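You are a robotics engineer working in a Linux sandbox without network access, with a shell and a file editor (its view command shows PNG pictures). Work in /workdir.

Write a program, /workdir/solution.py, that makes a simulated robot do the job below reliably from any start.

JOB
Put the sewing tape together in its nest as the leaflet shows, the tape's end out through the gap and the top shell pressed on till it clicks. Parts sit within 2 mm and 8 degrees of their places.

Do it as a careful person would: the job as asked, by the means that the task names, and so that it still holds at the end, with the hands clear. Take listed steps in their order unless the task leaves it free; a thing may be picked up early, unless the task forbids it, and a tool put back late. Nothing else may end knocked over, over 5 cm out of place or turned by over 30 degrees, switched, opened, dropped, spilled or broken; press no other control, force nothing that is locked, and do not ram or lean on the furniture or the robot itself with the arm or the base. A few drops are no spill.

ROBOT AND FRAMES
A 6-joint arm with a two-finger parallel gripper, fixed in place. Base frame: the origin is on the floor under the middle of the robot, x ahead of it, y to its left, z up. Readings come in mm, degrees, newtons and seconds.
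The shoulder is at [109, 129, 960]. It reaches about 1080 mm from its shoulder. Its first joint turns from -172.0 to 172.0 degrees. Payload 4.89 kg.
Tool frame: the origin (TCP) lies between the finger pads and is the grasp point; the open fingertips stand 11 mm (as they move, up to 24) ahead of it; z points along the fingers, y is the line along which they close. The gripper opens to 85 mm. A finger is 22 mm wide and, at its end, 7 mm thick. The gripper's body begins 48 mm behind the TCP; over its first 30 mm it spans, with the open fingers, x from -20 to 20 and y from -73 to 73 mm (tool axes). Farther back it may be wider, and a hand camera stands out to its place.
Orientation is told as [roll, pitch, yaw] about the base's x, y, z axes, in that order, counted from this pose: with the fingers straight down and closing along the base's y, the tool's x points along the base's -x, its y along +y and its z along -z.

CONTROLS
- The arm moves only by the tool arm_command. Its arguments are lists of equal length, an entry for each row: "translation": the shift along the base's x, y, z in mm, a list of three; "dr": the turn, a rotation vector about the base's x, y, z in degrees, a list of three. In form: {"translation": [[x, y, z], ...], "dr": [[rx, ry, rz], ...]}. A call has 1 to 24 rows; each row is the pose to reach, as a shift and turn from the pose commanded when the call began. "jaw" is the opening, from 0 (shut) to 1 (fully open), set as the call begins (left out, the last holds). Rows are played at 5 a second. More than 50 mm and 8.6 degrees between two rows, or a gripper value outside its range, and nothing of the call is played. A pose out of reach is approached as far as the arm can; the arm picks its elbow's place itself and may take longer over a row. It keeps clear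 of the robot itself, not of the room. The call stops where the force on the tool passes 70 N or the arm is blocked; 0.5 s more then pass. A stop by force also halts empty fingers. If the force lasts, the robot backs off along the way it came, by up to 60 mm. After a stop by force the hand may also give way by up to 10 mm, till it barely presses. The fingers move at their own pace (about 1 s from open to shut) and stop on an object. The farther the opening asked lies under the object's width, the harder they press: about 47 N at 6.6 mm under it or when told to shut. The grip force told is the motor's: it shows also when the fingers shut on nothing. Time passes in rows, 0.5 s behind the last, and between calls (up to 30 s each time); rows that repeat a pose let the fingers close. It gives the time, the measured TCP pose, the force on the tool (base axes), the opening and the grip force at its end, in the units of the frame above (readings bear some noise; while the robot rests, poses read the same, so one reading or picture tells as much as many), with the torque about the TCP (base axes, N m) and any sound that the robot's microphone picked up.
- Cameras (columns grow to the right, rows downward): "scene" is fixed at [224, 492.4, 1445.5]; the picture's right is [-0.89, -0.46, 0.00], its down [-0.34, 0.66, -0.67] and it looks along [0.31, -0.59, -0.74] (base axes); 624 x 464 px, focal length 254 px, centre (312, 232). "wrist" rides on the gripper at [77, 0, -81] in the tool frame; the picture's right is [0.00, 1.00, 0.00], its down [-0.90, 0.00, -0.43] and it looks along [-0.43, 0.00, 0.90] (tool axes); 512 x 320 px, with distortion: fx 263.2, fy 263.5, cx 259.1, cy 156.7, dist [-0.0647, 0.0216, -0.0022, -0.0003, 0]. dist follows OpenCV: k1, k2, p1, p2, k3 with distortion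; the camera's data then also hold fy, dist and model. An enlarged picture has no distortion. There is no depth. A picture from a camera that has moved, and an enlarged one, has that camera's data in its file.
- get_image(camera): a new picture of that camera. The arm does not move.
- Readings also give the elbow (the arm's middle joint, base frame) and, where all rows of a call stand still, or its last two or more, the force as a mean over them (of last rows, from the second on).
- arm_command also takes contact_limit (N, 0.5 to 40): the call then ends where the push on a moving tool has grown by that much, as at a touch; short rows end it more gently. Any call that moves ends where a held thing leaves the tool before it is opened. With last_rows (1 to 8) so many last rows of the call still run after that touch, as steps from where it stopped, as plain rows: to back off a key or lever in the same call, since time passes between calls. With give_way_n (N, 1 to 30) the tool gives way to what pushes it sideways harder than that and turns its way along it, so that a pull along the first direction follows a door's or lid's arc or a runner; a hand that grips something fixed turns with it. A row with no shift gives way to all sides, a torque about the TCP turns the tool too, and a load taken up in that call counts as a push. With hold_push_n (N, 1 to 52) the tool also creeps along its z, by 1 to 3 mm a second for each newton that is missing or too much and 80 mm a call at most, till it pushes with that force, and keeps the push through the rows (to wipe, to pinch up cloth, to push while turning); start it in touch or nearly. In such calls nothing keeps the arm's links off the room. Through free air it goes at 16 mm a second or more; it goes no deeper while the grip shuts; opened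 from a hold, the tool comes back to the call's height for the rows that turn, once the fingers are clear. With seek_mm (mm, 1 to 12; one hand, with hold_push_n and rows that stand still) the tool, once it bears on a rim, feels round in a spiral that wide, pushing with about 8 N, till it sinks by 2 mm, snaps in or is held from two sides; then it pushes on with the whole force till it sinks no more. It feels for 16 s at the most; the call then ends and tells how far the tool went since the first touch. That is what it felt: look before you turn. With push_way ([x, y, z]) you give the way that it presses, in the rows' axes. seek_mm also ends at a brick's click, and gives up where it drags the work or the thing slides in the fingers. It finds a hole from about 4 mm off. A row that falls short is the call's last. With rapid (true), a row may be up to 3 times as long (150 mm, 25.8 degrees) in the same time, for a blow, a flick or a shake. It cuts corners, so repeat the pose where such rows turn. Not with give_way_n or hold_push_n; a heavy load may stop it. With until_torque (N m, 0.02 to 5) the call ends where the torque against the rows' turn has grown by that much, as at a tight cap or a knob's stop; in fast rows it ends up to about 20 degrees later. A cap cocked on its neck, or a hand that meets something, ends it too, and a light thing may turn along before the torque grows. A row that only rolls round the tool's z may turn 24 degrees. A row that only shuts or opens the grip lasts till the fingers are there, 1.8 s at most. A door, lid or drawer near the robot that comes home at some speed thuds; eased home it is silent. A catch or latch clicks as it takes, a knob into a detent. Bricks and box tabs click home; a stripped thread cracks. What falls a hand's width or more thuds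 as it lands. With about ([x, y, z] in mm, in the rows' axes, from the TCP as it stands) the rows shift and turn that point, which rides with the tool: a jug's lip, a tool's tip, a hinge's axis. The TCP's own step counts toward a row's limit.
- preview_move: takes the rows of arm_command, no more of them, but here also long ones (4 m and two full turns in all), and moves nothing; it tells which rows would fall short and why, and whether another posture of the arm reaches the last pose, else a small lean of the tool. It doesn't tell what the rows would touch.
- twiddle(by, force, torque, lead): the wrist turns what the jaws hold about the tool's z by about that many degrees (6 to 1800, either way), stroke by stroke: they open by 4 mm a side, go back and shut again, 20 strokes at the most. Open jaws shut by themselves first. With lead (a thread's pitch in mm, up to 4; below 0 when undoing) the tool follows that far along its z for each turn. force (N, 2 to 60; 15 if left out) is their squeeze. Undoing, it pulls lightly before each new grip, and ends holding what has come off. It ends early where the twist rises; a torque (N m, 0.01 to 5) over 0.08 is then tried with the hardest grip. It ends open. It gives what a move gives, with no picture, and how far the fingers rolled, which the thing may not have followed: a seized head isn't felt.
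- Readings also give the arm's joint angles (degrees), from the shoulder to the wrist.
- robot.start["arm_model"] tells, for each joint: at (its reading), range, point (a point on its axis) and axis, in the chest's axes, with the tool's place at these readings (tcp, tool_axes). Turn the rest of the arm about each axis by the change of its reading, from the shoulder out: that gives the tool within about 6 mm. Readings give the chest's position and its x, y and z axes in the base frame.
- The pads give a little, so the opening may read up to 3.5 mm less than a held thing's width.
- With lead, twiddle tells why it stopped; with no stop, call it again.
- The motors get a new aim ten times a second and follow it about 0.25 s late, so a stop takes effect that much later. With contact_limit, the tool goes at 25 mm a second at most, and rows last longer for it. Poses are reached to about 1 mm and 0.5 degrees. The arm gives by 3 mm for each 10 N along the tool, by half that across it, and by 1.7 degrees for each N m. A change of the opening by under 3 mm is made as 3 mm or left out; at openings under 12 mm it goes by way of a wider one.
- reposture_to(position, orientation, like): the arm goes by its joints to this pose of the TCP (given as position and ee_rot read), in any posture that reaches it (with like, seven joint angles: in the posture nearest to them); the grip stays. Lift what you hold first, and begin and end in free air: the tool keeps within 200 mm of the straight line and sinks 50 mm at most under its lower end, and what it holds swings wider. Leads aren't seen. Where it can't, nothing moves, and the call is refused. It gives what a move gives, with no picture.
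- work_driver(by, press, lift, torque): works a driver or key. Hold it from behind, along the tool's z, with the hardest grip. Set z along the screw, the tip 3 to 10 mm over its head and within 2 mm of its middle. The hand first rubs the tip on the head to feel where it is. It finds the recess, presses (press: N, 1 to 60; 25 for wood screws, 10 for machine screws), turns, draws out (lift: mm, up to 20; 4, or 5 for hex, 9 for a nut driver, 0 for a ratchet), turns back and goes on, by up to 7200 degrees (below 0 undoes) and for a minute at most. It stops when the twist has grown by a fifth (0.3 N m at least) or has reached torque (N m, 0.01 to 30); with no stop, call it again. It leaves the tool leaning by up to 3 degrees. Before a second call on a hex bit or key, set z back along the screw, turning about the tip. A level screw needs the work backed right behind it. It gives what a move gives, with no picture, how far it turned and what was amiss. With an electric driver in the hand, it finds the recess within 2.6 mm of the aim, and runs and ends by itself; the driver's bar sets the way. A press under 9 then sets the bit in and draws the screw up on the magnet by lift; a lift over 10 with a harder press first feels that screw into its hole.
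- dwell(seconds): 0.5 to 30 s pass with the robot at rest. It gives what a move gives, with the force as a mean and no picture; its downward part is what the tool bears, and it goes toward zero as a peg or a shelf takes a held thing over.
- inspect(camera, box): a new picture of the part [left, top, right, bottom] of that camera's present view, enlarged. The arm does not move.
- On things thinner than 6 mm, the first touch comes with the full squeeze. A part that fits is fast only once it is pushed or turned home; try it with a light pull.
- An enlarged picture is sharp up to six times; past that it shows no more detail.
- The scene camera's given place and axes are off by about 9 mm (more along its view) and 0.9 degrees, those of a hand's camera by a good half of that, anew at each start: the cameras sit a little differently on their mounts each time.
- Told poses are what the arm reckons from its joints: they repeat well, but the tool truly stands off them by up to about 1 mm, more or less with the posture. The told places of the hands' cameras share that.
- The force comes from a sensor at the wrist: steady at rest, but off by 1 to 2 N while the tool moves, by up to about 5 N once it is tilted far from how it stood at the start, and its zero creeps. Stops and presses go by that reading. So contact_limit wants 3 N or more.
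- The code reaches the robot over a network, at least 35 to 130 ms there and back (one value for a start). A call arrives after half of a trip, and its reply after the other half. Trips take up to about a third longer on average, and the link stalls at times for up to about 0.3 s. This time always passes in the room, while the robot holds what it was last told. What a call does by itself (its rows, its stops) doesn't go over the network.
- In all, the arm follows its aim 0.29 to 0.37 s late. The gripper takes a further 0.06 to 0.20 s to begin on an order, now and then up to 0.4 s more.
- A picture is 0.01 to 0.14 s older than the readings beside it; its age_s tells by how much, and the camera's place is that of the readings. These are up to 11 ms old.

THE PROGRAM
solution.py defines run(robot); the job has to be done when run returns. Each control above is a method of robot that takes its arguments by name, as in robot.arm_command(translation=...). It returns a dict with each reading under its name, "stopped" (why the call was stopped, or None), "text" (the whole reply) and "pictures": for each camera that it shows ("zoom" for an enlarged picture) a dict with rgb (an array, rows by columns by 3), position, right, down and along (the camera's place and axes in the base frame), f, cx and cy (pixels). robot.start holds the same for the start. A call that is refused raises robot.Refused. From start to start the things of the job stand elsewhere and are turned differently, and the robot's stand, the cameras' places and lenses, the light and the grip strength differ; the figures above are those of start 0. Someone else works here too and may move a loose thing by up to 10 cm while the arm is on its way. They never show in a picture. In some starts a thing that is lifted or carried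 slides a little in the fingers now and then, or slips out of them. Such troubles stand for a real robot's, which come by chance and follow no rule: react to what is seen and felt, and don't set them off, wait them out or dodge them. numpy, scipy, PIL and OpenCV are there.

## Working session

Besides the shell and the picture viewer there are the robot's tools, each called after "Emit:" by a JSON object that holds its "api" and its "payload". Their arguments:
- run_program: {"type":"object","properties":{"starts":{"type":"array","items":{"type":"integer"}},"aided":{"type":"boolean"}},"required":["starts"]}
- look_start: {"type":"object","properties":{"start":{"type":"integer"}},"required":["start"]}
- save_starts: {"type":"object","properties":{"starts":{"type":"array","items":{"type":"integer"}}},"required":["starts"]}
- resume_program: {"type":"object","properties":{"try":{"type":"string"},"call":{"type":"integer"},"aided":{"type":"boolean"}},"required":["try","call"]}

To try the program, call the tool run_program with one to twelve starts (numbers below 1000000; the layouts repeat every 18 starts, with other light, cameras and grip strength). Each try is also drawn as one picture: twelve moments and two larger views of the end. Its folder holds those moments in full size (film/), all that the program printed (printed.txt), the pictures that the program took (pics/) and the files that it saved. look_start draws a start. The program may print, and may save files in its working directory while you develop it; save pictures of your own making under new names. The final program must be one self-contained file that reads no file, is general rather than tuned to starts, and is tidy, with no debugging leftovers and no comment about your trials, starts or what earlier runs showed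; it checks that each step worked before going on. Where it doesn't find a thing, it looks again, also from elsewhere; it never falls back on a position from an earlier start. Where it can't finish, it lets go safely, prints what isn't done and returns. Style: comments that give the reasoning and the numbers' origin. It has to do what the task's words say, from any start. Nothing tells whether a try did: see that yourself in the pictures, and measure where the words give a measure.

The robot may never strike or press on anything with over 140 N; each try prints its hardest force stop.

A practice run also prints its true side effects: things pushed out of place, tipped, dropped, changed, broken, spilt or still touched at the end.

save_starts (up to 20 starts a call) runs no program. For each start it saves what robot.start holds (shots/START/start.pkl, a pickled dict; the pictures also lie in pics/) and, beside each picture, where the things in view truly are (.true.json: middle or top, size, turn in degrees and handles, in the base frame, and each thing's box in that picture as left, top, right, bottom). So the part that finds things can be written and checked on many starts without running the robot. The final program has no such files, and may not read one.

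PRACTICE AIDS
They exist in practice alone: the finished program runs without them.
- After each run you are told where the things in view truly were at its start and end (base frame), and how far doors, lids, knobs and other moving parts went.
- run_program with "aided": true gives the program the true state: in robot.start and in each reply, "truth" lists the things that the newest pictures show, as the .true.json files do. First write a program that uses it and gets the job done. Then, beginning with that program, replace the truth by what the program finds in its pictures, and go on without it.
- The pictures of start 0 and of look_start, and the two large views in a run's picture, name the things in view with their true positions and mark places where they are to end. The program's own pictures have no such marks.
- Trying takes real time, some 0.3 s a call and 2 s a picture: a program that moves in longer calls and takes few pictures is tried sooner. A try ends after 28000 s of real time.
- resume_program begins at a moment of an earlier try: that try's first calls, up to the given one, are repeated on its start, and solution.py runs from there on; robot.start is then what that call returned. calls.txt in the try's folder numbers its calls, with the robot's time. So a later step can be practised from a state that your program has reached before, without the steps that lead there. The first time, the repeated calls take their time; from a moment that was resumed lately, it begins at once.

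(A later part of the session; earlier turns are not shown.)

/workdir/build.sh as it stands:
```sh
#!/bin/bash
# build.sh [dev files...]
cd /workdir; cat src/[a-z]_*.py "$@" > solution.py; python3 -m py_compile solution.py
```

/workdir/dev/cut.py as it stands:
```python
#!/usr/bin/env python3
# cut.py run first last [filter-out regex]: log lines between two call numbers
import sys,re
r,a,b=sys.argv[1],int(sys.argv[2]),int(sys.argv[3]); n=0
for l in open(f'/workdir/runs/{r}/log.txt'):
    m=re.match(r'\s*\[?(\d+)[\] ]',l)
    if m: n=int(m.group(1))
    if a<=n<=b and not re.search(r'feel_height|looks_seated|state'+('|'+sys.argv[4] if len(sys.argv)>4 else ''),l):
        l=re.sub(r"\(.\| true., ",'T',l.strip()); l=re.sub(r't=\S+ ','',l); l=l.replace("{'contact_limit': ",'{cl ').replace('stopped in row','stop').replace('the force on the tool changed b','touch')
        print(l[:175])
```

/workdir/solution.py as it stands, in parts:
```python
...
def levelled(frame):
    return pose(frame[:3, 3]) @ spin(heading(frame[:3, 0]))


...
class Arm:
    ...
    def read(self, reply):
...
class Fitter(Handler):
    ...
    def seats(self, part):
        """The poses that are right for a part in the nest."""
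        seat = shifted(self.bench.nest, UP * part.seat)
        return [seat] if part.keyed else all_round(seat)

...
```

```bash
cd /workdir && cat src/b_things.py src/i_handler.py
```

```text
# ---------------------------------------------------------------- the things
# All sizes were measured in calibrated, enlarged pictures of the things.

ANY, ABOVE, BELOW, BESIDE = range(4)


@dataclass
class Outline:
    """Samples of a thing's edges. Each sample has three candidate points; the one
    that stands out farthest along the sample's normal is the edge in a picture."""
    colour: str             # the picture channel in which the edges show
    points: np.ndarray
    normals: np.ndarray
    sides: np.ndarray       # whence each sample shows: from ANY side, ABOVE, BELOW or BESIDE

    def __add__(self, other):
        return Outline(self.colour, np.vstack([self.points, other.points]),
                       np.vstack([self.normals, other.normals]), np.r_[self.sides, other.sides])

    def thinned(self, stride):
        return Outline(self.colour, self.points[::stride], self.normals[::stride], self.sides[::stride])


def rim(colour, profile, hole=False, side=ANY, angles=range(0, 360, 5)):
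    """The outline of a round wall, given as up to three (radius, height) corners."""
    out = direction(np.array(angles, float))
    points = np.stack([out * r + UP * z for r, z in (profile * 3)[:3]], 1)
    return Outline(colour, points, -out if hole else out, np.full(len(out), side))


def flanks(colour, low, high):
    """The straight lines that bound a round wall, between two (radius, height)
    corners, where the part lies on its side."""
    out = np.repeat(direction(np.arange(0, 360, 5.0)), 22, 0)
    radii, heights = np.tile(np.linspace(low, high, 22), (72, 1)).T[..., None]
    return Outline(colour, np.stack([out * radii + UP * heights] * 3, 1), out, np.full(len(out), BESIDE))


def spring_wire():
    """Five coils of radius 4.09 with a lead of 1.7, closed flat at both ends."""
    angles = np.arange(-900, 900, 12.5)
    outline = rim('wire', [(4.09, 3.4)], angles=angles)
    outline.points += UP * np.clip(1.7 * angles / 360, -3, 3)[:, None, None]
    return outline


def nest_arc(first, last):
    """One of the nest's arcs: radii 27.3 to 34, 3.9 high, chamfered inside."""
    angles = np.arange(first + 4, last - 3.9, 2.0)
    outline = (rim('dark', [(34, 0), (34, 3.9)], angles=angles)
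               + rim('dark', [(27.3, 0), (27.3, 2.6), (28.6, 3.9)], hole=True, angles=angles))
    for angle, facing in ((first, first - 90), (last, last + 90)):
        for radius in (30, 31, 32, 33):
            end = rim('dark', [(radius, 0), (radius, 3.9)], angles=[angle])
            end.normals[:] = direction(facing)
            outline += end
    return outline


# The nest's frame lies on its plate, x toward the wide gap for the tape. The
# eyelet goes into the narrow gap on the other side.
NEST_ARCS = ((30, 58), (-58, -30), (122, 170), (-170, -122))
NEST_OUTLINE = sum((nest_arc(*arc) for arc in NEST_ARCS[1:]), nest_arc(*NEST_ARCS[0]))
NEST_ARC_TOPS = np.vstack([direction(np.arange(a, b + 1, 2.0)) * r + UP * 3.9
                           for a, b in NEST_ARCS for r in (27.5, 29.5, 32, 34)])
PLATE_SIZE = np.array([102.0, 110.0])
PLATE_HEIGHT = 12.0
PLATE_BOLTS = np.array([(x, y, 0.0) for x in (-40, 40) for y in (-44, 44)])
NEST_FITTINGS = np.vstack([NEST_ARC_TOPS] + [disc(r, z) + bolt for bolt in PLATE_BOLTS
                                             for r, z in ((6.5, 1.2), (5.2, 6))])
NEST_SURFACE = np.vstack([slab(*PLATE_SIZE, 0), NEST_FITTINGS])

# The leaflet is an A3 sheet that leans back on a light stand. Its frame lies in the middle
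# of its lower edge, y up its face. The hand keeps off it by a margin for the survey's error.
LEAFLET_WIDTH, LEAFLET_LENGTH, LEAFLET_SLOPE = 420.0, 297.0, 63.0
LEAFLET_FACE = slab(LEAFLET_WIDTH + 24, LEAFLET_LENGTH + 16, 6, 10) + (0, LEAFLET_LENGTH / 2 + 4, 0)


@dataclass(eq=False)
class Part:
    name: str
    outline: Outline
    tiers: tuple            # (radius, height, bore) of the tubes that it is made of
    width: float            # across the wall that the fingers take
    tips: tuple             # the fingertips' heights over its foot for a grip, best first
    seat: float             # its foot's height over the nest's plate when it is in place
    probe: tuple            # an opening, and the height over its foot that such fingers touch
    tumbles: tuple = (90,)  # the slants at which it can rest when it has fallen over
    keyed: bool = False     # whether its turn about its axis matters
    extra: np.ndarray = field(default_factory=lambda: np.zeros((0, 3)))     # an eyelet or a tape's end

    @property
    def radius(self):
        return max(tier[0] for tier in self.tiers)

    @property
    def height(self):
        return max(tier[1] for tier in self.tiers)

    @property
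    def wide(self):
        """Whether it is wider than a finger."""
        return self.radius > 11

    @property
    def span(self):
        """The size of a picture that shows it whole."""
        return 2 * np.hypot(*self.surface().T[:2]).max() + 14

    def surface(self):
        """Points on its tops and round its foot."""
        foot = disc(self.radius, 0, self.radius)
        return np.vstack([disc(*tier) for tier in self.tiers] + [foot, self.extra])

    def middle(self, frame):
        return transform(frame, UP * self.height / 2)


LOWER = Part('lower shell', rim('red', [(26.8, 0.3), (27, 7), (24.6, 9)]),
             ((27, 7, 24.9), (24.9, 9, 23.3), (23.3, 2), (2.9, 21)),
             54, (1.5, 3), 0.0, (44, 9), (), True, slab(8, 7.6, 6) + (-31, 0, 0))
DRUM = Part('spring drum', rim('dark', [(9.95, 0.6), (9.95, 7.1), (9.2, 8)])
            + flanks('dark', (9.95, 1), (9.95, 7)),
            ((10, 8),), 20, (2.8, 4.5), 2.0, (9, 7.5))
SPOOL = Part('spool', rim('white', [(22.55, 0.3), (22.55, 10.7)]) + rim('white', [(3.3, 14)], True, ABOVE),
             ((22.5, 10.7), (12, 14)), 45, (6, 8), 2.0, (30, 10.7), (), True,
             slab(16, 4, 10) + (30.5, 0, 0))
RING = Part('brake ring', rim('green', [(17.7, 0), (17.7, 4)])
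            + rim('green', [(12.4, 0.8), (12.4, 3.2), (13.1, 4)], True),
            ((17.7, 4),), 35.4, (-1, 0.9, 2), 12.7, (27, 4.4), ())
SPRING = Part('button spring', spring_wire(),
              ((4.3, 6.7),), 8.4, (1.2, 3), 16.0, (0, 6.7))
BUTTON = Part('rewind button', rim('white', [(10, 0.2), (10, 1.6), (6.1, 9)])
              + rim('white', [(6.05, 9)], side=ABOVE) + rim('white', [(4.7, 0)], True, BELOW),
              ((10, 1.6), (7, 9)), 14, (2.5, 4.5), 18.0, (0, 9), (114, 180))
TOP_WALL = rim('red', [(27, 0.3), (27, 14.6), (26.3, 15.3)])
TOP = Part('top shell', TOP_WALL + rim('red', [(7.35, 16.1)], True),
           ((27, 16),), 54, (4, 7), 8.0, (27, 16), (), True)
STEPS = (LOWER, DRUM, SPOOL, RING, SPRING, BUTTON, TOP)

# From afar the spring shows best by the dark inside its coils, and the drum by the
# bright coil on its top. A button that sticks in the top shell shows only its cap.
FAR_MARKS = {SPRING: rim('bright', [(3.75, 0.4), (3.75, 6.4)], True),
             DRUM: rim('bright', [(8.3, 8)]) + rim('bright', [(4.2, 8)], True)}
BUTTON_CAP = rim('bright', [(6.6, 4.5), (6.05, 9)])


# ---------------------------------------------------------------- picking up and putting down

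SQUEEZE = 4.0       # the opening asked lies this far under a part's width: about 25 N
SLACK = 6.0         # the open fingers' room round a part that they are to take
RELEASE = 3.5       # the same on letting go: the least change that the gripper makes
PAD = 11.0          # half a finger's width
LEANS = (-20, 60)   # farther, the camera or the hand's body would meet the bench
LIFTS = (0, 0.6, 1.2, 1.8, 2.4)     # heights over its goal at which a part may be let go
STAND_OFF = 48.0    # this far beside its goal, a held part leaves the camera a free view of it


def beside(tool, rise):
    """The pose above and behind this one from which the goal is looked at."""
    return shifted(tool, UP * rise - STAND_OFF * direction(heading(tool[:3, 0])))


def grasps(part):
    """Ways to hold an upright part, as (cost, tool pose in the part's frame). The tool
    leans only for reach, and is set off along its pads only for room. A leaning pad
    takes the part just inside its lowest corner."""
    tip, ways = fingertip(part.width), []
    for rank, tips in enumerate(part.tips):
        for offset in (0,) if part.wide else (0, 4, -4, 7.5, -7.5):
            ways.append((3 * rank + abs(offset) / 2, tool_pose(0, 0, (offset, 0, tips + tip))))
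    for lean in (10, 18, 26, 32, 38):
        corner = transform(tool_pose(0, lean), (-PAD, 0, tip))
        inset = min(1.3 / np.tan(np.radians(lean)), 6.0) + 1
        ways.append((8 + lean / 3, tool_pose(0, lean, (inset, 0, part.tips[0] - 0.2) - corner)))
    return sorted(ways, key=first_item)


def give(excess):
    """The step (mm) that sheds this much force (N): a little under the arm's 3 mm per 10 N."""
    return np.clip(excess / 4, -2, 2)


def approachable(tool, rise=45.0):
    """Whether the arm reaches a pose, and the way down to it."""
    return reachable(tool) and reachable(shifted(tool, UP * rise))


def all_round(frame, step=15):
    return [frame @ spin(angle) for angle in range(0, 360, step)]


class Handler(Finder):
    """Picks parts up, stands them upright and puts them down."""

    def room(self, tool, part, slack, obstacles):
        """The hand's least distance to other things, shut on a part and open; 0 if the
        arm cannot get there from above."""
        if not approachable(tool):
            return 0.0
        if transform(tool, box_corners(hand_boxes(part.width)))[..., 2].min() < self.bench.height + 0.4:
            return 0.0
        return min(clearance(tool, gap, obstacles) for gap in (part.width, part.width + slack))

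    def cost(self, tool, room):
        """Ranks tool poses: room counts most, then a last joint off its stop and a short turn."""
        return 12 / min(room, 12) + self.turn_to(tool) / 200 + 2 * (abs(posture(tool)[1]) > 155)

    def landing(self, part, hold, goals, obstacles, lifts=LIFTS):
        """The best way to bring a held part to one of these poses, as (cost, goal), or None.
        Where the fingers would meet something first, the part is let go a little higher."""
        tall = self.bench.tall_things()
        for lift in lifts:
            options = []
            for goal in goals:
                goal = shifted(goal, UP * lift)
                tool = goal @ inverse(hold)
                room, view = self.room(tool, part, RELEASE, obstacles), beside(tool, 30)
                if room > 0.3 and reachable(view) and clearance(view, part.width, tall) > 8:
                    options.append((self.cost(tool, room) + lift, goal))
            if options:
                return min(options, key=first_item)
        return None

    def plan_grasp(self, part, goals):
        """The tool pose to take an upright part with, so that it can then be brought
        to one of the goals; None if there is no such pose."""
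        base, obstacles = levelled(self.bench.places[part]), self.bench.surface(without=part)
        around = np.vstack([obstacles, transform(base, part.extra)])
        least, best = np.inf, None
        for cost, grasp in grasps(part):
            if cost + 2 >= least:
                break
            options = []
            for turned in all_round(base, 5):
                room = self.room(turned @ grasp, part, SLACK, around)
                if room > 0.7:
                    options.append((cost + self.cost(turned @ grasp, room), turned @ grasp))
            # A round part can be turned as needed on the way, so its best grasp will do.
            # The last lift is kept in reserve for a grip that turns out lower than planned.
            for cost, tool in sorted(options, key=first_item)[:None if part.keyed else 1]:
                hold = inverse(tool) @ base
                landing = cost + 1 < least and self.landing(part, hold, goals, obstacles, LIFTS[:-1])
                if landing and cost + landing[0] < least:
                    least, best = cost + landing[0], tool
        return best

    def plan_righting(self, part):
        """The tool pose to take a fallen part with. The fingers close along the axis that
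        it has to be turned about, and take it near the corner that will be their lowest.
        The lean is chosen so that the hand can then turn it far enough."""
        frame, obstacles = self.bench.places[part], self.bench.surface(without=part)
        frame = frame if slant(frame) < 165 else pose(frame[:3, 3]) @ pitch(180)
        contact = transform(frame, UP * part.tiers[0][1] / 2)
        inset, width = min(5.0, 0.7 * part.radius), 2 * part.radius
        floor = max(self.bench.height, transform(frame, part.surface())[:, 2].min()) + 0.5
        away = heading(frame[:3, 2]) + 180
        options = []
        for yaw in range(0, 360, 15) if slant(frame) > 165 else (away, away + 180):
            for lean in (-20, 0, 15, 30):
                tool = tool_pose(yaw, lean)
                tool = shifted(tool, contact - transform(tool, (inset - PAD, 0, fingertip(width) - inset)))
                rise = max(0.0, floor - self.lowest(tool, width))
                tool = shifted(tool, UP * rise)
                room = min(clearance(tool, gap, obstacles) for gap in (width, width + SLACK))
                turn = lean - LEANS[0] if yaw == away + 180 and slant(frame) < 165 else LEANS[1] - lean
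                left_over = max(slant(frame) - turn, 30)
                if rise < 0.65 * inset and room > 0.7 and approachable(tool):
                    options.append((self.cost(tool, room) + left_over + abs(lean) / 4, tool))
        return min(options, key=first_item)[1] if options else None

    def reach_down(self, part, tool, supported):
        """Lower the open fingers to the grasp. Where they can, they first feel for the top
        that the part rests on. Returns how much higher than thought that top is."""
        arm, bench = self.arm, self.bench
        spare = self.lowest(tool) - bench.points(part)[:, 2].min()
        feel = supported and clearance(shifted(tool, UP * (0.5 - spare)), arm.gap, bench.surface(part)) > 0.7
        end = tool[2, 3] - spare * feel
        touched = self.lower(arm.aim[2, 3] - end + 4 * feel, step=1.5)
        error = (arm.tool[2, 3] - end) * touched
        if error > 2:
            raise Trouble(f'the fingers met something beside the {part.name}')
        if feel:
            self.check(arm.shift(UP * (tool[2, 3] + error - arm.aim[2, 3]), 2.0))
        return error * feel

    def plan(self, part, goals):
        return self.plan_righting(part) if goals is None else self.plan_grasp(part, goals)

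    def pick(self, part, first, goals):
        """Take a part that the view first has just shown, so that it can be brought to
        one of the goals. Without goals, it is a fallen part that is to be righted."""
        arm, bench = self.arm, self.bench
        width = 2 * part.radius if goals is None else part.width

        def above(height):
            tool = self.plan(part, goals)
            if tool is None:
                raise Trouble(f'there is no room to grip the {part.name}')
            top = bench.points(part)[:, 2].max()
            return tool, shifted(tool, UP * (top + height - self.lowest(tool)))

        arm.grip(width + SLACK)
        self.travel(above(22)[1])
        supported = self.confirm(part, first)
        tool, start = above(4)
        if self.turn_to(start) > 10:
            self.travel(start)
        else:
            self.check(arm.move(start))
        frame = shifted(bench.places[part], UP * self.reach_down(part, tool, supported))
        hold = inverse(arm.tool) @ frame
        hold[1, 3] -= transform(hold, UP * part.tiers[0][1] / 2)[1]     # the fingers centre it
        arm.grip(width - SQUEEZE)
        if arm.squeeze < 6 or arm.gap > width + 1.5:
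            arm.grip(max(arm.gap, width) + SLACK)
            raise Trouble(f'the fingers did not close on the {part.name}')
        self.held, self.hold = part, hold
        del bench.places[part]
        # No part weighs as much as a newton, so a thing that resists is not one.
        if arm.feel(UP * 15, 15, 3.0) and arm.squeeze > 3:
            self.let_go(SLACK)
            raise Trouble(f'what seemed to be the {part.name} does not lift')
        self.check_grip()

    def let_go(self, slack=RELEASE):
        """Open the fingers a little, note where the part is left and rise over it."""
        part = self.held
        self.bench.places[part] = self.arm.tool @ self.hold
        self.held = None
        self.arm.grip(max(self.arm.gap, part.width) + slack)
        self.retreat(UP * (part.height + 12))

    def put_down(self, goals):
        """Set the held part down on the bench in one of these poses."""
        landing = self.landing(self.held, self.hold, goals, self.bench.surface())
        if landing is None:
            raise Trouble(f'there is no room to put the {self.held.name} down')
        self.travel(shifted(landing[1], UP * 18) @ inverse(self.hold))
        self.lower(22, step=1.5)
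        self.let_go(SLACK)

    def free_spots(self, part, near):
        """Places round the nest with room for a part and for the fingers, nearest first."""
        bench = self.bench
        obstacles = bench.surface(without=part)[:, :2]
        spots = [pose(np.r_[bench.nest[:2, 3], bench.height] + direction(angle) * radius)
                 for angle in range(0, 360, 15) for radius in (100, 125, 150, 175)]
        options = []
        for spot in spots:
            room = np.linalg.norm(obstacles - spot[:2, 3], axis=1).min() - part.span / 2
            if room > 0 and reachable(tool_pose(0, 0, spot[:3, 3] + UP * 90)):
                options.append((apart(spot, near) + 10 * max(0.0, 25 - room), spot))
        if not options:
            raise GiveUp(f'there is no room to put the {part.name} down')
        return [spot for _, spot in sorted(options, key=first_item)]

    def roll_upright(self):
        """Drag a held part's rim over the bench under a push of 10 N. The rim sticks, so
        the part swivels between the pads, by some 50 degrees toward its foot."""
        arm = self.arm
        way, unloaded = -direction(heading((arm.tool @ self.hold)[:3, 2])), arm.force[2]
        for step in range(12):
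            self.check(arm.nudge(1.3 * way * (step > 0) + UP * give(arm.force[2] - unloaded - 10)))

    def set_aside(self):
        """Put the held part on a free spot. One that was not upright is turned toward
        upright as far as the hand can lean; from under 50 degrees it falls onto its foot."""
        part, arm, bench = self.held, self.arm, self.bench
        frame, obstacles = arm.aim @ self.hold, bench.surface()
        leans = np.r_[np.degrees(np.arcsin(arm.aim[2, 0])), np.arange(LEANS[0], LEANS[1] + 1, 2.5)]
        lean = min(leans, key=lambda angle: slant(tool_pose(0, angle) @ self.hold))
        steep = slant(tool_pose(0, lean) @ self.hold) > 50
        for spot in self.free_spots(part, frame):
            options = []
            for yaw in range(-180, 180, 15):
                tool = tool_pose(yaw, lean)
                tool = shifted(tool, spot[:3, 3] - part.middle(tool @ self.hold))
                tool = shifted(tool, UP * (bench.height - self.lowest(tool)))
                room = clearance(tool, arm.gap + SLACK, obstacles)
                # A leaning hand is easiest on the arm with the last joint near 45 degrees.
                strain = abs((abs(posture(tool)[1]) - 45) * lean) / 2000
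                if room > 6 + 12 * steep and approachable(tool, 60):
                    options.append((self.cost(tool, room) + strain, tool))
            if options:
                self.travel(shifted(min(options, key=first_item)[1], UP * 18))
                self.lower(24, step=1.5)
                if steep:
                    self.roll_upright()
                return self.let_go(SLACK)
        raise GiveUp(f'there is no room to put the {part.name} down')

    def move_aside(self, part):
        """Bring a part to a free spot near the nest, and nearer to upright if it has
        fallen. If it is hemmed in, its nearest neighbour is moved instead."""
        bench, hemmed = self.bench, []
        while True:
            first, frame = self.find(part), bench.places[part]
            goals = None if slant(frame) > UPRIGHT else all_round(self.free_spots(part, frame)[0], 30)
            if self.plan(part, goals) is not None:
                self.pick(part, first, goals)
                return self.set_aside()
            hemmed.append(part)
            near = [other for other in bench.loose() if other not in hemmed and bench.gap(other, frame) < 60]
            if not near:
                raise Trouble(f'there is no room to grip the {hemmed[0].name}')
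            part = min(near, key=lambda other: bench.gap(other, frame))
```

```bash
cd /workdir && cat src/j_fitter.py src/l_job.py
```

```text
# ---------------------------------------------------------------- fitting the parts

# Where else to try a part that does not go in: the parts' play and chamfers take up
# about 0.6 mm, so these tries cover errors of up to 2 mm.
RETRIES = np.vstack([np.zeros(3), 0.9 * direction(np.arange(0, 360, 60)),
                     1.6 * direction(np.arange(30, 360, 60))])


class Fitter(Handler):
    """Puts parts into the nest and checks them there."""

    def seats(self, part):
        """The poses that are right for a part in the nest."""
        seat = shifted(self.bench.nest, UP * part.seat)
        return [seat] if part.keyed else all_round(seat)

    def see_hold(self):
        """Measure how the part lies in the hand. A part that has slid is not trusted:
        one view cannot tell how much of that was downward."""
        part, arm = self.held, self.arm
        view = self.eye.in_hand(part.middle(arm.tool @ self.hold), part.span)
        frame, axes = arm.tool @ self.hold, spin(heading(arm.tool[:3, 0]))[:3, :3]
        # The spring's coils also fit one coil further on, so the expected place is favoured.
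        (near, near_score), (far, far_score) = (
            search([view], part.outline, turns_of(part.outline, frame),
                   np.arange(-reach, reach + 0.1, 0.25)[:, None] * axes[:, 0], 0.3) for reach in (0.75, 7))
        seen, share = fit([view], part.outline, far if far_score > 1.25 * near_score else near,
                          (2, 0.3, 0.2, 0.3, 0.5, 0), axes)
        if share > FAINT:
            self.hold = inverse(arm.tool) @ seen
        # Only the wide parts show in one view that they have tilted.
        tilted, better = fit([view], part.outline, seen, (2, 0.5, 2, 3, 3, 0), axes)
        if (share > FAINT and apart(seen, frame) > 1.6
                or part.wide and better > max(share + 0.1, FAINT) and slant(tilted) > 3.2):
            raise Trouble(f'the {part.name} has slid in the fingers')

    def see_stack(self):
        """Check that the last part is still in place, and tell how far the axis of the nest
        or the lower shell is from its told place, as seen from where the tool is."""
        bench = self.bench
        view = self.eye.in_hand(bench.nest[:3, 3], 80)
        view.hide(transform(self.arm.tool @ self.hold, self.held.surface() * 1.05))
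        outline = LOWER.outline if bench.seated else NEST_OUTLINE
        frame, _ = search([view], outline, [bench.nest], level_shifts(3, 0.5), 0.5)
        frame, share = fit([view], outline, frame, (1, 1, 0.05, 0.02, 0.02, 0))
        shift = (frame[:3, 3] - bench.nest[:3, 3]) * (1, 1, 0)
        if not bench.seated:
            return shift * (share > FAINT)
        last = bench.seated[-1]
        place = shifted(self.seats(last)[0], shift)
        if last is not SPRING:      # it hardly shows on the white hub; the button's height checks it
            place, _ = search([view], last.outline, [place], level_shifts(1.2, 0.3), 0.3)
            share = min(share, fit([view], last.outline, place, (1, 1, 0.2, 1, 1, 0))[1])
        if share < FAINT:
            raise Trouble(f'the {bench.seated.pop().name} does not show in its place any more')
        return shift

    def sink(self, height):
        """Lower the tool to this height; tells whether the part went in that far. After
        a first touch, a firmer push lets a chamfer draw it to the middle."""
        for limit in (TOUCH, 8):
            self.lower(self.arm.tool[2, 3] - height + 1, limit)
            if self.arm.tool[2, 3] < height + 1.2:
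                return True
        return False

    def insert(self, part):
        """Bring the held part beside the nest, measure both, lower it in and let go."""
        arm, bench = self.arm, self.bench
        landing = self.landing(part, self.hold, self.seats(part), bench.surface())
        if landing is None:
            raise Trouble(f'the {part.name} cannot be fitted as it is held')
        planned = landing[1] @ inverse(self.hold)
        # This much over the stack, it also passes if it has slid down a little.
        entry = bench.stack_top() + 7 - landing[1][2, 3]
        self.travel(beside(planned, entry + 1))
        self.see_hold()
        tool = shifted(planned, (landing[1] - planned @ self.hold)[:3, 3] + self.see_stack())
        self.check(arm.move(shifted(tool, UP * entry), 12.0))
        for offset in RETRIES:
            if offset.any():
                self.check(arm.shift(UP * 2.5))
                self.check(arm.move(shifted(tool, offset + UP * (arm.aim[2, 3] - tool[2, 3]))))
            if self.sink(tool[2, 3]):
                return self.let_go()
        raise Trouble(f'the {part.name} does not go in')

    def looks_seated(self, part):
        """Whether the part was seen on the nest's axis and turned the right way, with a margin
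        to the job's 8 degrees. A part that is down in its seat has only 1 mm of play, so
        its height, which is felt next, settles the job's 2 mm."""
        frame, nest = self.bench.places[part], self.bench.nest
        turn = turn_between(nest, frame) * part.keyed
        return apart(frame, nest) < 2.4 and slant(frame) < UPRIGHT and abs(turn) < 6

    def feel_seated(self, part):
        """Tamp a part with the fingertips; returns how much higher than its seat it stands."""
        seat, (gap, height) = self.seats(part)[0], part.probe
        yaws = yaw_and_lean(self.arm.tool)[0] + np.array([0, -30, 30, -60, 60, -120, 120])
        tools = [tool_pose(yaw, 0, seat[:3, 3] + UP * 60) for yaw in yaws]
        tool = next(filter(reachable, tools), tools[0])
        doubt = max(self.bench.stack_top() - seat[2, 3], 6) + 2
        return self.feel_height(tool, gap, seat[2, 3] + height, doubt) - seat[2, 3] - height

    def turn_spool(self, frame):
        """Turn the seated spool from this pose to the right one. The fingers take it on
        both sides of the tape, above the lower shell's lip."""
        arm = self.arm
        grasp = tool_pose(0, 0, UP * (SPOOL.tips[-1] + fingertip(SPOOL.width)))
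        tools = [frame @ spin(angle) @ grasp for angle in (0, 180, 30, 210, -30, 150)]
        arm.grip(SPOOL.width + SLACK)
        self.travel(shifted(next(filter(approachable, tools), tools[0]), UP * 24))
        self.lower(24, step=1.5)
        arm.grip(SPOOL.width - SQUEEZE)
        arm.move(turned_about(arm.aim, frame[:3, 3], UP * turn_between(frame, self.bench.nest)))
        arm.grip(SPOOL.width + SLACK)
        self.retreat(UP * 24)

    def centre_tape(self):
        """See to it that the tape's end is in the middle of the gap. Of the job's 8 degrees,
        at least 2 are left for the top shell to drag it by."""
        seat = self.seats(SPOOL)[0]
        for limit, distance in ((3, 150), (3, 150), (4, 190), (5, 130), (6, 170)):
            frame = key_angle(self.look(seat[:3, 3], SPOOL.span, distance), SPOOL, seat)
            if frame is None:
                continue
            if abs(turn_between(seat, frame)) < limit:
                return
            self.turn_spool(frame)
        raise Trouble('the tape\'s end is not seen in the gap')

    def press(self):
        """Press the top shell on with both fingertips, on either side of the button. The
        arm gives, so each step of 2 mm adds about 5 N. Tells whether it clicked."""
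        arm = self.arm
        start, unloaded = arm.aim, arm.force[2]
        clicked = False
        for _ in range(16):
            stopped = arm.nudge(-2 * UP)
            clicked = 'snap' in arm.heard or 'click' in arm.heard
            # Push fits take up to 45 N, and the arm stops by itself at 70.
            if stopped or clicked or arm.force[2] - unloaded > 54:
                break
        self.retreat(UP * (start[2, 3] + 8 - arm.aim[2, 3]))
        return clicked


# ---------------------------------------------------------------- the job

NEST_ROOM = 42.0    # the tape's end and the fingers reach this far from the nest's axis
SNAP = 1.0          # the top shell sinks by this much as it clicks


class Job(Loosener):
    """Works through the leaflet's steps."""

    def __init__(self, robot):
        super().__init__(robot)
        self.rounds = 0         # spent on the part whose turn it is
        self.clicked = False

    def persist(self, step, tries, what):
        """Repeat a step till it tells that it is done. Each try begins with an empty
        hand and a new look, whatever went wrong in the last."""
        for _ in range(tries):
            try:
                if self.held:
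                    self.set_aside()
                if step():
                    return
            except Trouble as trouble:
                print(f'{trouble}; trying again')
        raise GiveUp(f'{what} did not work')

    def take_stock(self, parts):
        """Find parts, so that the hand can keep clear of them. One that is missing
        now is looked for again when its turn comes."""
        for part in parts:
            try:
                self.find(part)
            except GiveUp as reason:
                print(reason)

    def free_button(self):
        """Work on the wedged button; tells whether it is seen to lie free."""
        if self.see_wedge():
            self.loosen()
            return False
        self.find(BUTTON)
        return True

    def advance(self):
        """Take the next part a step further; tells whether the tape is finished."""
        bench = self.bench
        part = STEPS[len(bench.seated)]
        self.rounds += 1
        # A part takes two rounds. When it takes twice as many, another may have got in its way.
        if self.rounds % 4 == 0:
            self.take_stock([other for other in bench.loose() if other is not part])
        for other in bench.loose():
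            if other is not part and bench.gap(other, bench.nest) < NEST_ROOM:
                self.move_aside(other)
        first = self.find(part)
        if not self.looks_seated(part):
            if slant(bench.places[part]) > UPRIGHT or self.plan_grasp(part, self.seats(part)) is None:
                self.move_aside(part)
                return False
            if part is TOP and bench.gap(TOP, bench.nest) > NEST_ROOM:
                self.centre_tape()
            self.pick(part, first, self.seats(part))
            self.insert(part)
            # The next round looks at the part in its seat. The spring hardly shows there.
            if part is not SPRING:
                return False
        proud = self.feel_seated(part)
        if not -0.9 - SNAP * (part is TOP) < proud < 0.9:
            print(f'the {part.name} stands {proud:.1f} mm off its seat; fitting it anew')
            self.move_aside(part)
            if proud < 0:       # something is missing under it
                del bench.seated[-1:]
        elif part is not TOP or self.close():
            bench.places[part][2, 3] = self.seats(part)[0][2, 3]
            bench.seated.append(part)
            self.rounds = 0
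        return len(bench.seated) == len(STEPS)

    def close(self):
        """Press the top shell on; tells whether it is then seen and felt to be home."""
        self.clicked = self.press() or self.clicked
        self.find(TOP)
        return self.looks_seated(TOP) and self.feel_seated(TOP) < (0.0 if self.clicked else -0.6 * SNAP)

    def assemble(self):
        self.explore()
        wedged = self.see_wedge()
        self.take_stock([part for part in STEPS if part not in self.bench.places])
        if wedged:
            self.persist(self.free_button, 24, 'freeing the button from the top shell')
        self.persist(self.advance, 80, 'fitting the parts')

    def withdraw(self):
        """Put down what is held, on a free spot or else right here, and lift the hand clear."""
        def put_down_here():
            self.lower(self.lowest(self.arm.tool) - self.bench.height + 3, step=2.0)
            self.let_go(SLACK)

        for put_down in (self.set_aside, put_down_here):
            try:
                if self.held:
                    put_down()
            except (Trouble, GiveUp, self.arm.robot.Refused) as reason:
                print(reason)
        clear = shifted(self.arm.aim, UP * max(0.0, self.bench.height + 160 - self.lowest(self.arm.aim)))
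        if self.arm.move(clear):    # it may stop once, as the last touch of the fingers goes
            self.arm.move(clear)


def run(robot):
    job = Job(robot)
    try:
        job.assemble()
        print('The sewing tape is put together and its top shell is pressed home.')
    except (GiveUp, Trouble, robot.Refused) as reason:
        left = ', '.join(part.name for part in STEPS if part not in job.bench.seated)
        print(f'Stopped: {reason}. Not fitted: {left}.')
    job.withdraw()
```

```bash
cd /workdir && python3 dev/cut.py 060_start70 128 145 | cut -c1-220 | grep -v "rows=" | head -30; grep -n -A6 "^def levelled" src/a_geometry.py; python3 dev/cut.py 060_start70 196 212 | cut -c1-200
```

```text
[128] #29 see_stack  [710.61 269.73 742.04] yaw -89.9 slant 0.0 match 0.94
[129] > sink
[130] < sink True
[132] > find lower shell
[135] #30 rec1 lower shell [711.   269.71 742.26] yaw -0.0 slant 0.0 match 0.61 T[711.0, 274.0, 752.0], [742.0, 763.0], 0.0, 0)
[135] #31 rec1 lower shell [711.   269.51 743.19] yaw -89.9 slant 0.0 match 0.67 T[711.0, 274.0, 752.0], [742.0, 763.0], 0.0, 0)
[135] #32 rec48 lower shell [711.49 269.61 743.77] yaw 179.9 slant 11.2 match 0.50 T[711.0, 274.0, 752.0], [742.0, 763.0], 0.0, 0)
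[139] #33 rec1 lower shell [710.98 269.65 742.41] yaw -89.9 slant 1.1 match 0.65 T[711.0, 274.0, 752.0], [742.0, 763.0], 0.0, 0)
[139] #34 rec1 lower shell [710.99 269.66 742.32] yaw -180.0 slant 1.2 match 0.67 T[711.0, 274.0, 752.0], [742.0, 763.0], 0.0, 0)
[139] > feel_seated lower shell
[143] < feel_seated 0.21
[143] > find spring drum
83:def levelled(frame):
84-    return pose(frame[:3, 3]) @ spin(heading(frame[:3, 0]))
85-
86-
87-def apart(a, b):
88-    """The level distance between two poses."""
89-    return float(np.hypot(*(a[:2, 3] - b[:2, 3])))
196 rows=2  -> [535.4, 269.0, 768.7] [0.0, 0.0, 104.4] F=[-0.7, 0.0, 0.8] gap=51.2 g=0.1
[196] > reach_down spool
197 rows=15 {cl 3.5} -> [535.6, 269.5, 750.9] [0.0, 0.0, 104.4] F=[-0.8, -0.1, 0.9] gap=51.2 g=0.1 stop 15: touch
198 rows=5  -> [535.5, 269.4, 758.2] [0.0, 0.0, 104.4] F=[-0.6, 0.3, -0.6] gap=51.2 g=0.0
[198] < reach_down 0.07
199 rows=4 {'jaw': 0.482} -> [535.5, 269.4, 758.2] [0.0, 0.0, 104.4] F=[-0.5, 0.3, -0.4] gap=44.8 g=19.3
200 rows=6 {cl 15} -> [535.4, 269.5, 772.6] [0.0, 0.0, 104.4] F=[-0.6, 0.1, -0.5] gap=44.8 g=19.4
[200] > insert spool
201 rows=24  -> [734.9, 228.1, 798.9] [-0.1, 0.0, -60.0] F=[-0.9, 0.4, -0.1] gap=44.8 g=19.4
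202 rows=1  -> [734.8, 228.1, 798.9] [-0.1, 0.0, -59.9] F=[-1.0, -0.1, -0.3] gap=44.8 g=18.8
[202] > see_hold
[204] #53 see_hold spool [734.55 228.38 771.06] yaw -90.0 slant 0.2 match 0.93 T[735.0, 221.0, 777.0], [770.0, 785.0], -1.0, 0)
[204] #54 see_hold spool [734.36 228.62 771.41] yaw -90.0 slant 0.4 match 0.91 T[735.0, 221.0, 777.0], [770.0, 785.0], -1.0, 0)
[204] > see_stack
[206] #55 see_stack lower shell [710.75 269.36 742.08] yaw -89.9 slant 0.0 match 0.92 T[711.0, 273.0, 752.0], [742.0, 763.0], 0.0, 0)
[206] #56 see_stack spring drum [711.31 269.47 744.01] yaw -89.9 slant 0.6 match 0.74 T[711.0, 270.0, 748.0], [744.0, 752.0], 134.0, 0)
207 rows=5  -> [711.2, 268.9, 798.0] [-0.1, 0.0, -59.9] F=[0.2, -0.2, -0.2] gap=44.8 g=19.2
[207] > sink
208 rows=24 {cl 3.5} -> [711.0, 269.0, 774.8] [-0.1, 0.0, -59.9] F=[-0.4, 0.1, 0.1] gap=44.8 g=19.3
209 rows=2 {cl 3.5} -> [711.1, 269.2, 773.2] [0.0, 0.0, -59.9] F=[-0.3, 0.1, 0.9] gap=44.8 g=19.8
[209] < sink True
210 rows=4 {'jaw': 0.571} -> [711.1, 269.2, 773.2] [0.0, 0.0, -59.9] F=[-0.7, 0.2, 0.4] gap=49.2 g=0.0
211 rows=8  -> [711.1, 269.2, 798.8] [0.0, 0.0, -59.9] F=[-0.4, -0.2, -0.5] gap=49.2 g=0.2
[211] > find spool
212 rows=5  -> [741.6, 217.6, 811.2] [-0.1, 11.4, -59.9] F=[0.0, 0.9, 1.0] gap=49.2 g=0.1
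```

```bash
cd /workdir && cat src/g_bench.py src/h_finder.py
```

```text
# ---------------------------------------------------------------- getting about on the bench

def clearance(tool, gap, obstacles):
    """The least distance from the hand to points on the tops of other things.
    Points under the hand's lowest corner are passed over."""
    boxes = hand_boxes(gap)
    lowest = transform(tool, box_corners(boxes))[..., 2].min()
    points = transform(inverse(tool), obstacles[obstacles[:, 2] > lowest - 0.2])
    points = points[(np.abs(points[:, :2]) < 125).all(1)][:, None]
    outside = np.maximum(np.maximum(boxes[:, 0] - points, points - boxes[:, 1]), 0)
    return float(np.sqrt((outside ** 2).sum(2).min(initial=1e4)))


class Bench:
    """What is known of the bench: where things are and what is in the way."""

    def __init__(self):
        self.height = 730.0     # a usual bench; it is measured at the nest
        self.nest = None
        self.leaflet = np.zeros((0, 3))     # points on its face
        self.wood = np.zeros((0, 3))
        self.places = {}        # the last known pose of each part
        self.seated = []

    def points(self, part):
        return transform(self.places[part], part.surface())

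    def other_parts(self, without=None):
        return [self.points(part) for part in self.places if part is not without]

    def surface(self, without=None):
        """Points on the tops of all known things."""
        nest = [] if self.nest is None else [transform(self.nest, NEST_SURFACE)]
        return np.vstack([self.leaflet, self.wood] + nest + self.other_parts(without))

    def tall_things(self):
        return np.vstack([self.leaflet, self.wood[self.wood[:, 2] > self.height + 2 * PLATE_HEIGHT]])

    def stack_top(self):
        """The height of the highest point that a part has to pass on its way in."""
        return self.nest[2, 3] + max([3.9] + [part.seat + part.height for part in self.seated])

    def safe_height(self):
        """The height that clears all low things; before the survey, the leaflet too."""
        if self.nest is None:
            return self.height + 280
        tops = [points[:, 2].max() for points in self.other_parts()]
        return max([self.height + 30, self.stack_top()] + tops) + 8

    def loose(self):
        return [part for part in self.places if part not in self.seated]

    def gap(self, part, frame):
        """The level distance from the nearest point of a part to the origin of a frame."""
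        return np.hypot(*(self.points(part) - frame[:3, 3]).T[:2]).min()


class Traveller:
    """Takes the hand, and what it holds, from place to place."""

    def __init__(self, robot):
        self.arm = Arm(robot)
        self.eye = Eye(robot, self.arm)
        self.bench = Bench()
        self.held = None        # the part in the hand
        self.hold = None        # its pose in the tool frame

    def lowest(self, tool, gap=None):
        """The height of the lowest point of the hand and of what it holds."""
        points = box_corners(hand_boxes(self.arm.gap if gap is None else gap)).reshape(-1, 3)
        if self.held:
            points = np.vstack([points, transform(self.hold, self.held.surface())])
        return transform(tool, points)[:, 2].min()

    def turn_to(self, tool):
        """By how many degrees the hand has to turn to reach this pose."""
        return np.linalg.norm(yaw_and_lean(tool) - yaw_and_lean(self.arm.tool))

    def check_grip(self, stopped=None):
        """Fingers that have lost their part reach the opening asked and stop pressing."""
        if self.held and (self.arm.squeeze < 3 or 'left the tool' in (stopped or '')):
            part, self.held = self.held, None
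            self.bench.places[part] = pose(np.r_[(self.arm.tool @ self.hold)[:2, 3], self.bench.height])
            raise Trouble(f'the {part.name} slipped out of the fingers')

    def check(self, stopped):
        self.check_grip(stopped)
        if stopped:
            raise Trouble(f'the arm stopped: {stopped}')

    def travel(self, goal):
        """Go up, across at a height that clears the bench's things, and down."""
        def raised(tool):
            return shifted(tool, UP * max(0.0, height - self.lowest(tool)))

        obstacles = self.bench.tall_things()
        for height in self.bench.safe_height() + np.arange(0, 300, 25):
            start, end = raised(self.arm.aim), raised(goal)
            across = [raised(tool) for tool in route(start, end, 16 if self.held else 35)]
            if all(clearance(tool, self.arm.gap, obstacles) > 8 for tool in across):
                break
        self.check(self.arm.play(path(self.arm.aim, start, 15) + across + path(end, goal, 15) + [goal]))

    def lower(self, depth, limit=TOUCH, step=1.0):
        """Go straight down by depth or until the force has grown by limit; tells which."""
        stopped = self.arm.feel(-UP * depth, limit, step)
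        self.check_grip(stopped)
        return bool(stopped)

    def retreat(self, shift):
        """Back off from a thing. As the last touch of the fingers goes, the arm may take
        that for a lost part and stop once on its way."""
        goal = shifted(self.arm.aim, shift)
        if self.arm.move(goal, 4.0):
            self.check(self.arm.move(goal, 4.0))

    def aim_camera(self, point, distance, yaws=None, ray=11.5, lean=11.5):
        """Bring the camera before a point, as near to the wished distance and lean as
        reach and room allow. Where lean and ray are equal, it looks straight down."""
        now = yaw_and_lean(self.arm.tool)[0]
        yaws = now + np.arange(-180, 180, 15) if yaws is None else yaws
        options = [(abs(yaw - now) / 200 + abs(other - lean) / 8 + extra / 30, yaw, other, distance + extra)
                   for yaw in yaws for other in (11.5, 0, 22, -12, 33, -24, 44) for extra in (0, 35, 80, 160)]
        obstacles = self.bench.surface()
        for _, *option in sorted(options):
            tool = self.eye.pose_for(point, *option, ray)
            # There must also be room to set the fingers to any opening.
            if (reachable(tool) and self.lowest(tool, 0) > self.bench.height + 30
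                    and min(clearance(tool, gap, obstacles) for gap in (0, FULL_OPENING)) > 8):
                return self.travel(tool)
        raise Trouble('there is no place to look from')

    def look(self, point, size, distance=150.0, **wishes):
        self.aim_camera(point, distance, **wishes)
        return self.eye.zoom(point, size)

    def feel_height(self, tool, gap, expected, doubt):
        """The height at which the fingertips, set to this opening over a level place
        (the tool's yaw and x, y), first touch something."""
        arm = self.arm
        if abs(arm.gap - gap) > 2:
            self.check(arm.shift(UP * max(0.0, expected + doubt + 12 - self.lowest(arm.aim))))
            arm.grip(gap)
        start = shifted(tool, UP * (expected + doubt + fingertip(gap) - tool[2, 3]))
        if apart(start, arm.aim) < 20 and self.turn_to(start) < 20:
            self.check(arm.move(start))
        else:
            self.travel(start)
        self.lower(2 * doubt, step=min(doubt / 8, 2.0))
        return arm.tool[2, 3] - fingertip(arm.gap)


# ---------------------------------------------------------------- finding the nest and the parts

UPRIGHT = 6.0       # degrees: a smaller slant is within the error of a picture
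WORK_AREA = 400.0   # round the nest; farther off stand other jobs' things, which are not surveyed


class Finder(Traveller):
    """Surveys the bench, calibrates the camera and measures where the parts are."""

    def __init__(self, robot):
        super().__init__(robot)
        self.overview = []      # the views of the latest survey

    def survey(self, y, distance, near=430, far=1140):
        """Picture a strip of the bench in rows, each of three enlarged views side by side.
        The camera is on the far side of the hand, as far round as the last joint goes:
        that way the arm holds it straight over most of the bench."""
        size, views = 0.49 * distance, []
        for x in np.arange(near, far, 0.73 * size):
            point = np.array([x, y, self.bench.height])
            try:
                self.aim_camera(point, distance, [148 + heading((640, y))])
            except Trouble:
                continue
            views += [self.eye.zoom(point + side * 0.95 * size * self.arm.tool[:3, 1], size)
                      for side in (-1, 0, 1)]
        return views

    def without_leaflet(self, views):
        """The leaflet shows the nest and the parts too, so it is left out."""
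        views = [view.copy() for view in views]
        for view in views:
            view.hide(self.bench.leaflet)
        return views

    def learn_leaflet(self):
        """Find the leaflet in the survey, with the camera as it is now known."""
        for view in self.overview:
            view.camera = view.told @ self.eye.error
        face = find_leaflet(self.overview, self.bench.height)
        if face is not None:
            self.bench.leaflet = transform(face, LEAFLET_FACE)
        return self.without_leaflet(self.overview)

    def explore(self):
        """Survey the bench from high above, find the nest and calibrate on it."""
        bench = self.bench
        for y in (200, 0, 400, 200):
            self.overview += self.survey(y, 390)
            views = self.learn_leaflet()
            bench.nest = find_nest(views, bench.height)
            if bench.nest is None:
                continue
            bench.wood = find_wood(views, bench.height, bench.nest)
            try:
                self.calibrate()
            except Trouble as trouble:
                print(f'{trouble}; looking for the nest again')
                continue
            bench.wood = find_wood(self.learn_leaflet(), bench.height, bench.nest)
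            return
        raise GiveUp('the nest was not found')

    def calibrate(self):
        """Measure the camera's error and the nest's pose from four sides."""
        bench, views, frames = self.bench, [], []
        # Half of the views are from above, half are aslant like those of a held part.
        above, aslant = dict(distance=200.0), dict(distance=160.0, ray=32, lean=0)
        for yaw, wishes in ((140, aslant), (80, dict(distance=260.0)), (-40, aslant), (-100, above),
                            (-130, aslant), (0, above), (50, aslant), (150, above)):
            view = self.look(bench.nest[:3, 3], 110, yaws=yaw + np.array([0, -15, 15, -30, 30]), **wishes)
            frame, match = recognise([view], NEST_OUTLINE, [bench.nest], 24, (-12, 0, 12), (1, 1, 5))
            if match > 0.6:
                views.append(view)
                frames.append(frame)
            if len(views) == 4:
                break
        else:
            raise Trouble('the nest does not show')
        bench.nest, _ = self.eye.calibrate(views, frames, np.mean([f[2, 3] for f in frames]))
        top = self.feel_plate()
        bench.nest, miss = self.eye.calibrate(views, frames, top)
        if miss > 0.4:
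            raise Trouble('the views of the nest do not agree')
        bench.height = top - PLATE_HEIGHT
        self.overview += views

    def feel_plate(self):
        """The height of the nest's plate. A part may lie on it, so it is felt in several
        places until the two lowest agree."""
        heights = []
        for x, y in ((10, 0), (-12, 0), (0, 42), (0, -42), (38, 0)):
            place = tool_pose(heading(self.bench.nest[:3, 1]), 0, transform(self.bench.nest, (x, y, 0)))
            heights = sorted(heights + [self.feel_height(place, 0, self.bench.nest[2, 3], 24)])
            self.arm.shift(UP * 24)
            if len(heights) > 1 and heights[1] - heights[0] < 1.0:
                return np.mean(heights[:2])
        raise Trouble('the nest\'s plate was not felt')

    def by_outline(self, part, views):
        """Places, as (score, position), where the views show something like the upright part.
        Those where a view may show some other known thing score lower."""
        bench, tall = self.bench, self.bench.tall_things()
        others = np.vstack([tall, tall * (1, 1, 0) + UP * bench.height, transform(bench.nest, NEST_FITTINGS)]
                           + bench.other_parts(part))
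        found = sightings(self.without_leaflet(views), part, bench.height + PLATE_HEIGHT / 2)
        return [(score - 0.5 * (np.linalg.norm(np.cross(others - position, ray), axis=1).min() < 2), position)
                for score, position, ray in sorted(found, key=first_item, reverse=True)[:400]]

    def by_contrast(self, part, views):
        """Places, as (score, position), where something unknown lies on the bench."""
        bench, found = self.bench, []
        board = bench.wood[bench.wood[:, 2] < bench.height + 2 * PLATE_HEIGHT]
        for view in self.without_leaflet(views):
            for top in [transform(bench.nest, NEST_SURFACE), board] + bench.other_parts(part):
                body = np.vstack([top, top * (1, 1, 0) + UP * bench.height])
                view.hide(np.vstack([body + margin for margin in level_shifts(3, 6)]))
            found += specks(view, bench.height + part.radius)
        return found

    def candidates(self, part, views, count):
        """The likeliest places of a part in these views, upright or fallen. Places far
        from the nest come last."""
        def best(found, number):
            places = [(score, pose(position)) for score, position in found]
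            ranked = [(max(apart(place, nest) - 250, 0) / 1000 - score, place)
                      for score, place in places if apart(place, nest) < WORK_AREA]
            chosen = []
            for _, place in sorted(ranked, key=first_item):
                if len(chosen) < number and all(apart(place, other) > 12 for other in chosen):
                    chosen.append(place)
            return chosen

        nest = self.bench.nest
        upright = best(self.by_outline(part, views), count)
        yield from upright[:1]
        yield from best(self.by_contrast(part, views), 2)
        yield from upright[1:]

    def guesses(self, part):
        """Places to look for a part: where it was last, round there as far as someone
        may have moved it (100 mm), then all over the bench, in ever finer pictures."""
        last = self.bench.places.get(part)
        if last is None:
            yield from self.candidates(part, self.overview, 4)
        else:
            yield last
            x, y = last[:2, 3]
            yield from self.candidates(part, self.survey(y, 270, x - 100, x + 110), 5)
        middle = self.bench.nest[1, 3]
        self.overview = self.survey(middle, 390)
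        yield from self.candidates(part, self.overview, 6)
        for side in (0, -230, 100):     # the leaflet stands on the left
            yield from self.candidates(part, self.survey(middle + side, 240), 6)

    def identify(self, part, guess):
        """Look closely where a part may be. Returns the view and the part's pose, or None.
        A part that does not seem to stand upright is also looked at aslant."""
        point, outline = np.r_[guess[:2, 3], self.bench.height], part.outline
        if part is TOP and BUTTON in self.bench.seated and apart(guess, self.bench.nest) < TOP.radius:
            outline = TOP_WALL      # the button fills its hole there; its print still tells it
        middle, size = np.r_[point[:2], max(part.middle(guess)[2], point[2])], part.span + 30
        upright, fallen = attitudes(part, (0,), point), attitudes(part, (12, 25) + part.tumbles, point)
        views = [self.look(middle, size)]
        frame, match = max(recognise(views, outline, upright, 18, (0, 12, 24), (0.3, 0.3, 0)),
                           recognise(views, outline, [levelled(guess)], 3, (0,), (0.3, 0.3, 0), 0.8),
                           key=lambda result: result[1])
        if match < SURE:
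            other, other_match = recognise(views, outline, fallen, 18, (0, 16), (5, 5, 0))
            if max(match, other_match) < FAINT:
                return None
            self.arm.grip(FULL_OPENING)     # the slanting view goes between the fingers
            # Of a drum on its side, one of the faces has to show.
            yaws = heading(other[:3, 2]) + np.array([0, 30, -30, 180, 150, -150]) if part is DRUM else None
            views.append(self.look(part.middle(frame if match > other_match else other), size,
                                   yaws=yaws, ray=32, lean=0))
            from_above = match
            frame, match = recognise(views, outline, [frame], 2, (0,), (1, 1, 0))
            other, other_match = recognise(views, outline, [other], 2, (0,), (8, 8, 0))
            if other_match > match + 0.1:
                frame, match = other, other_match
            # Aslant, a part's foot is often hidden, and nothing else looks like a wide part from above.
            if part.wide and slant(frame) < UPRIGHT:
                match = max(match, from_above)
        # The drum's rim and bore can pass for the button or the spring.
        twin = part is not DRUM and DRUM in self.bench.loose() and apart(frame, self.bench.places[DRUM]) < 5
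        sunk = transform(frame, part.surface())[:, 2].min() < self.bench.height - 6
        if match < FAIR or twin or sunk:
            return None
        if part is DRUM:
            frame = coil_end(views, frame)
        elif part.keyed:
            frame = key_angle(views[0], part, frame)
        return None if frame is None else (views[0], frame)

    def find(self, part):
        """Find a part and note its pose. Returns the view that shows it from above."""
        for guess in self.guesses(part):
            try:
                found = self.identify(part, guess)
            except Trouble:
                continue
            if found:
                view, frame = found
                self.bench.places[part] = frame
                return view
        raise GiveUp(f'the {part.name} is nowhere to be seen')

    def confirm(self, part, first):
        """Look at a part again from where the tool is now. The first view fixed a ray on which
        it lies; this one tells where along that ray, and that it is still there. Returns
        whether the part rests on the bench or on the nest's plate."""
        bench, outline = self.bench, part.outline
        frame, leeway = bench.places[part], 3
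        if slant(frame) < UPRIGHT:
            frame, leeway = levelled(frame), 0.01
        view = self.eye.in_hand(part.middle(frame), part.span)
        ray = first.sight(frame[:3, 3])
        shifts = np.vstack([level_shifts(1, 0.5) + ray * depth for depth in np.arange(-8, 8.1, 0.4)])
        frame, _ = search([first, view], outline, turns_of(outline, frame), shifts, 0.4)
        frame, _ = fit([first, view], outline, frame, (2, 2, 3, leeway, leeway, 0))
        if match_in(view, outline, frame) < TRACE:
            raise Trouble(f'the {part.name} is no longer where it was')
        foot = transform(frame, part.surface())[:, 2].min()
        support = min(bench.height, bench.nest[2, 3], key=lambda height: abs(height - foot))
        supported = abs(support - foot) < 2.5
        bench.places[part] = shifted(frame, UP * (support - foot) * supported)
        return supported
```

```bash
cd /workdir && python3 - <<'E'
p='src/l_job.py'
s=open(p).read()
old="""            bench.places[part][2, 3] = self.seats(part)[0][2, 3]
"""
new="""            bench.places[part] = levelled(bench.places[part])
            bench.places[part][2, 3] = self.seats(part)[0][2, 3]
"""
assert old in s
open(p,'w').write(s.replace(old,new))
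E
./build.sh && grep -n -i -E "truth|pickle|open\(|debug|trial|start [0-9]|earlier|imwrite|\.save" solution.py; wc solution.py; awk 'length>110' solution.py | wc -l; python3 -m pyflakes solution.py 2>&1 | head; sed -n 1,60p solution.py; cp solution.py final_v3.py
```

```text
 1953 11917 94539 solution.py
0
python3.13: No module named pyflakes
"""Put the sewing tape together in its nest, in the order of the leaflet.

The hand camera is first calibrated on the nest. Each part is then found in a
survey of the bench, measured from two close views by fitting its outline,
gripped where the fingers have room, measured again in the hand, lowered under
force control and checked in its seat. Units: mm, degrees, newtons.
"""
import copy
from dataclasses import dataclass, field
from operator import itemgetter

import cv2
import numpy as np
from scipy.optimize import least_squares
from scipy.spatial.transform import Rotation

UP = np.array([0.0, 0.0, 1.0])
first_item = itemgetter(0)      # options are ranked by the cost that comes first in them


class Trouble(Exception):
    """A step did not work; it may be tried again."""


class GiveUp(Exception):
    """The job cannot be finished."""


# ---------------------------------------------------------------- geometry
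# A pose is a 4 x 4 matrix. A part's frame has its origin in the middle of its
# foot, z along its axis and, if it is keyed, x toward the tape's gap.

def pose(position=(0, 0, 0), turn=(0, 0, 0)):
    """The pose with this position and rotation vector."""
    result = np.eye(4)
    result[:3, :3] = Rotation.from_rotvec(turn, degrees=True).as_matrix()
    result[:3, 3] = position
    return result


def spin(angle):
    return pose(turn=(0, 0, angle))


def pitch(angle):
    return pose(turn=(0, angle, 0))


def shifted(frame, shift):
    return pose(shift) @ frame


def inverse(frame):
    return np.linalg.inv(frame)


def transform(frame, points):
    return np.asarray(points, float) @ frame[:3, :3].T + frame[:3, 3]
```

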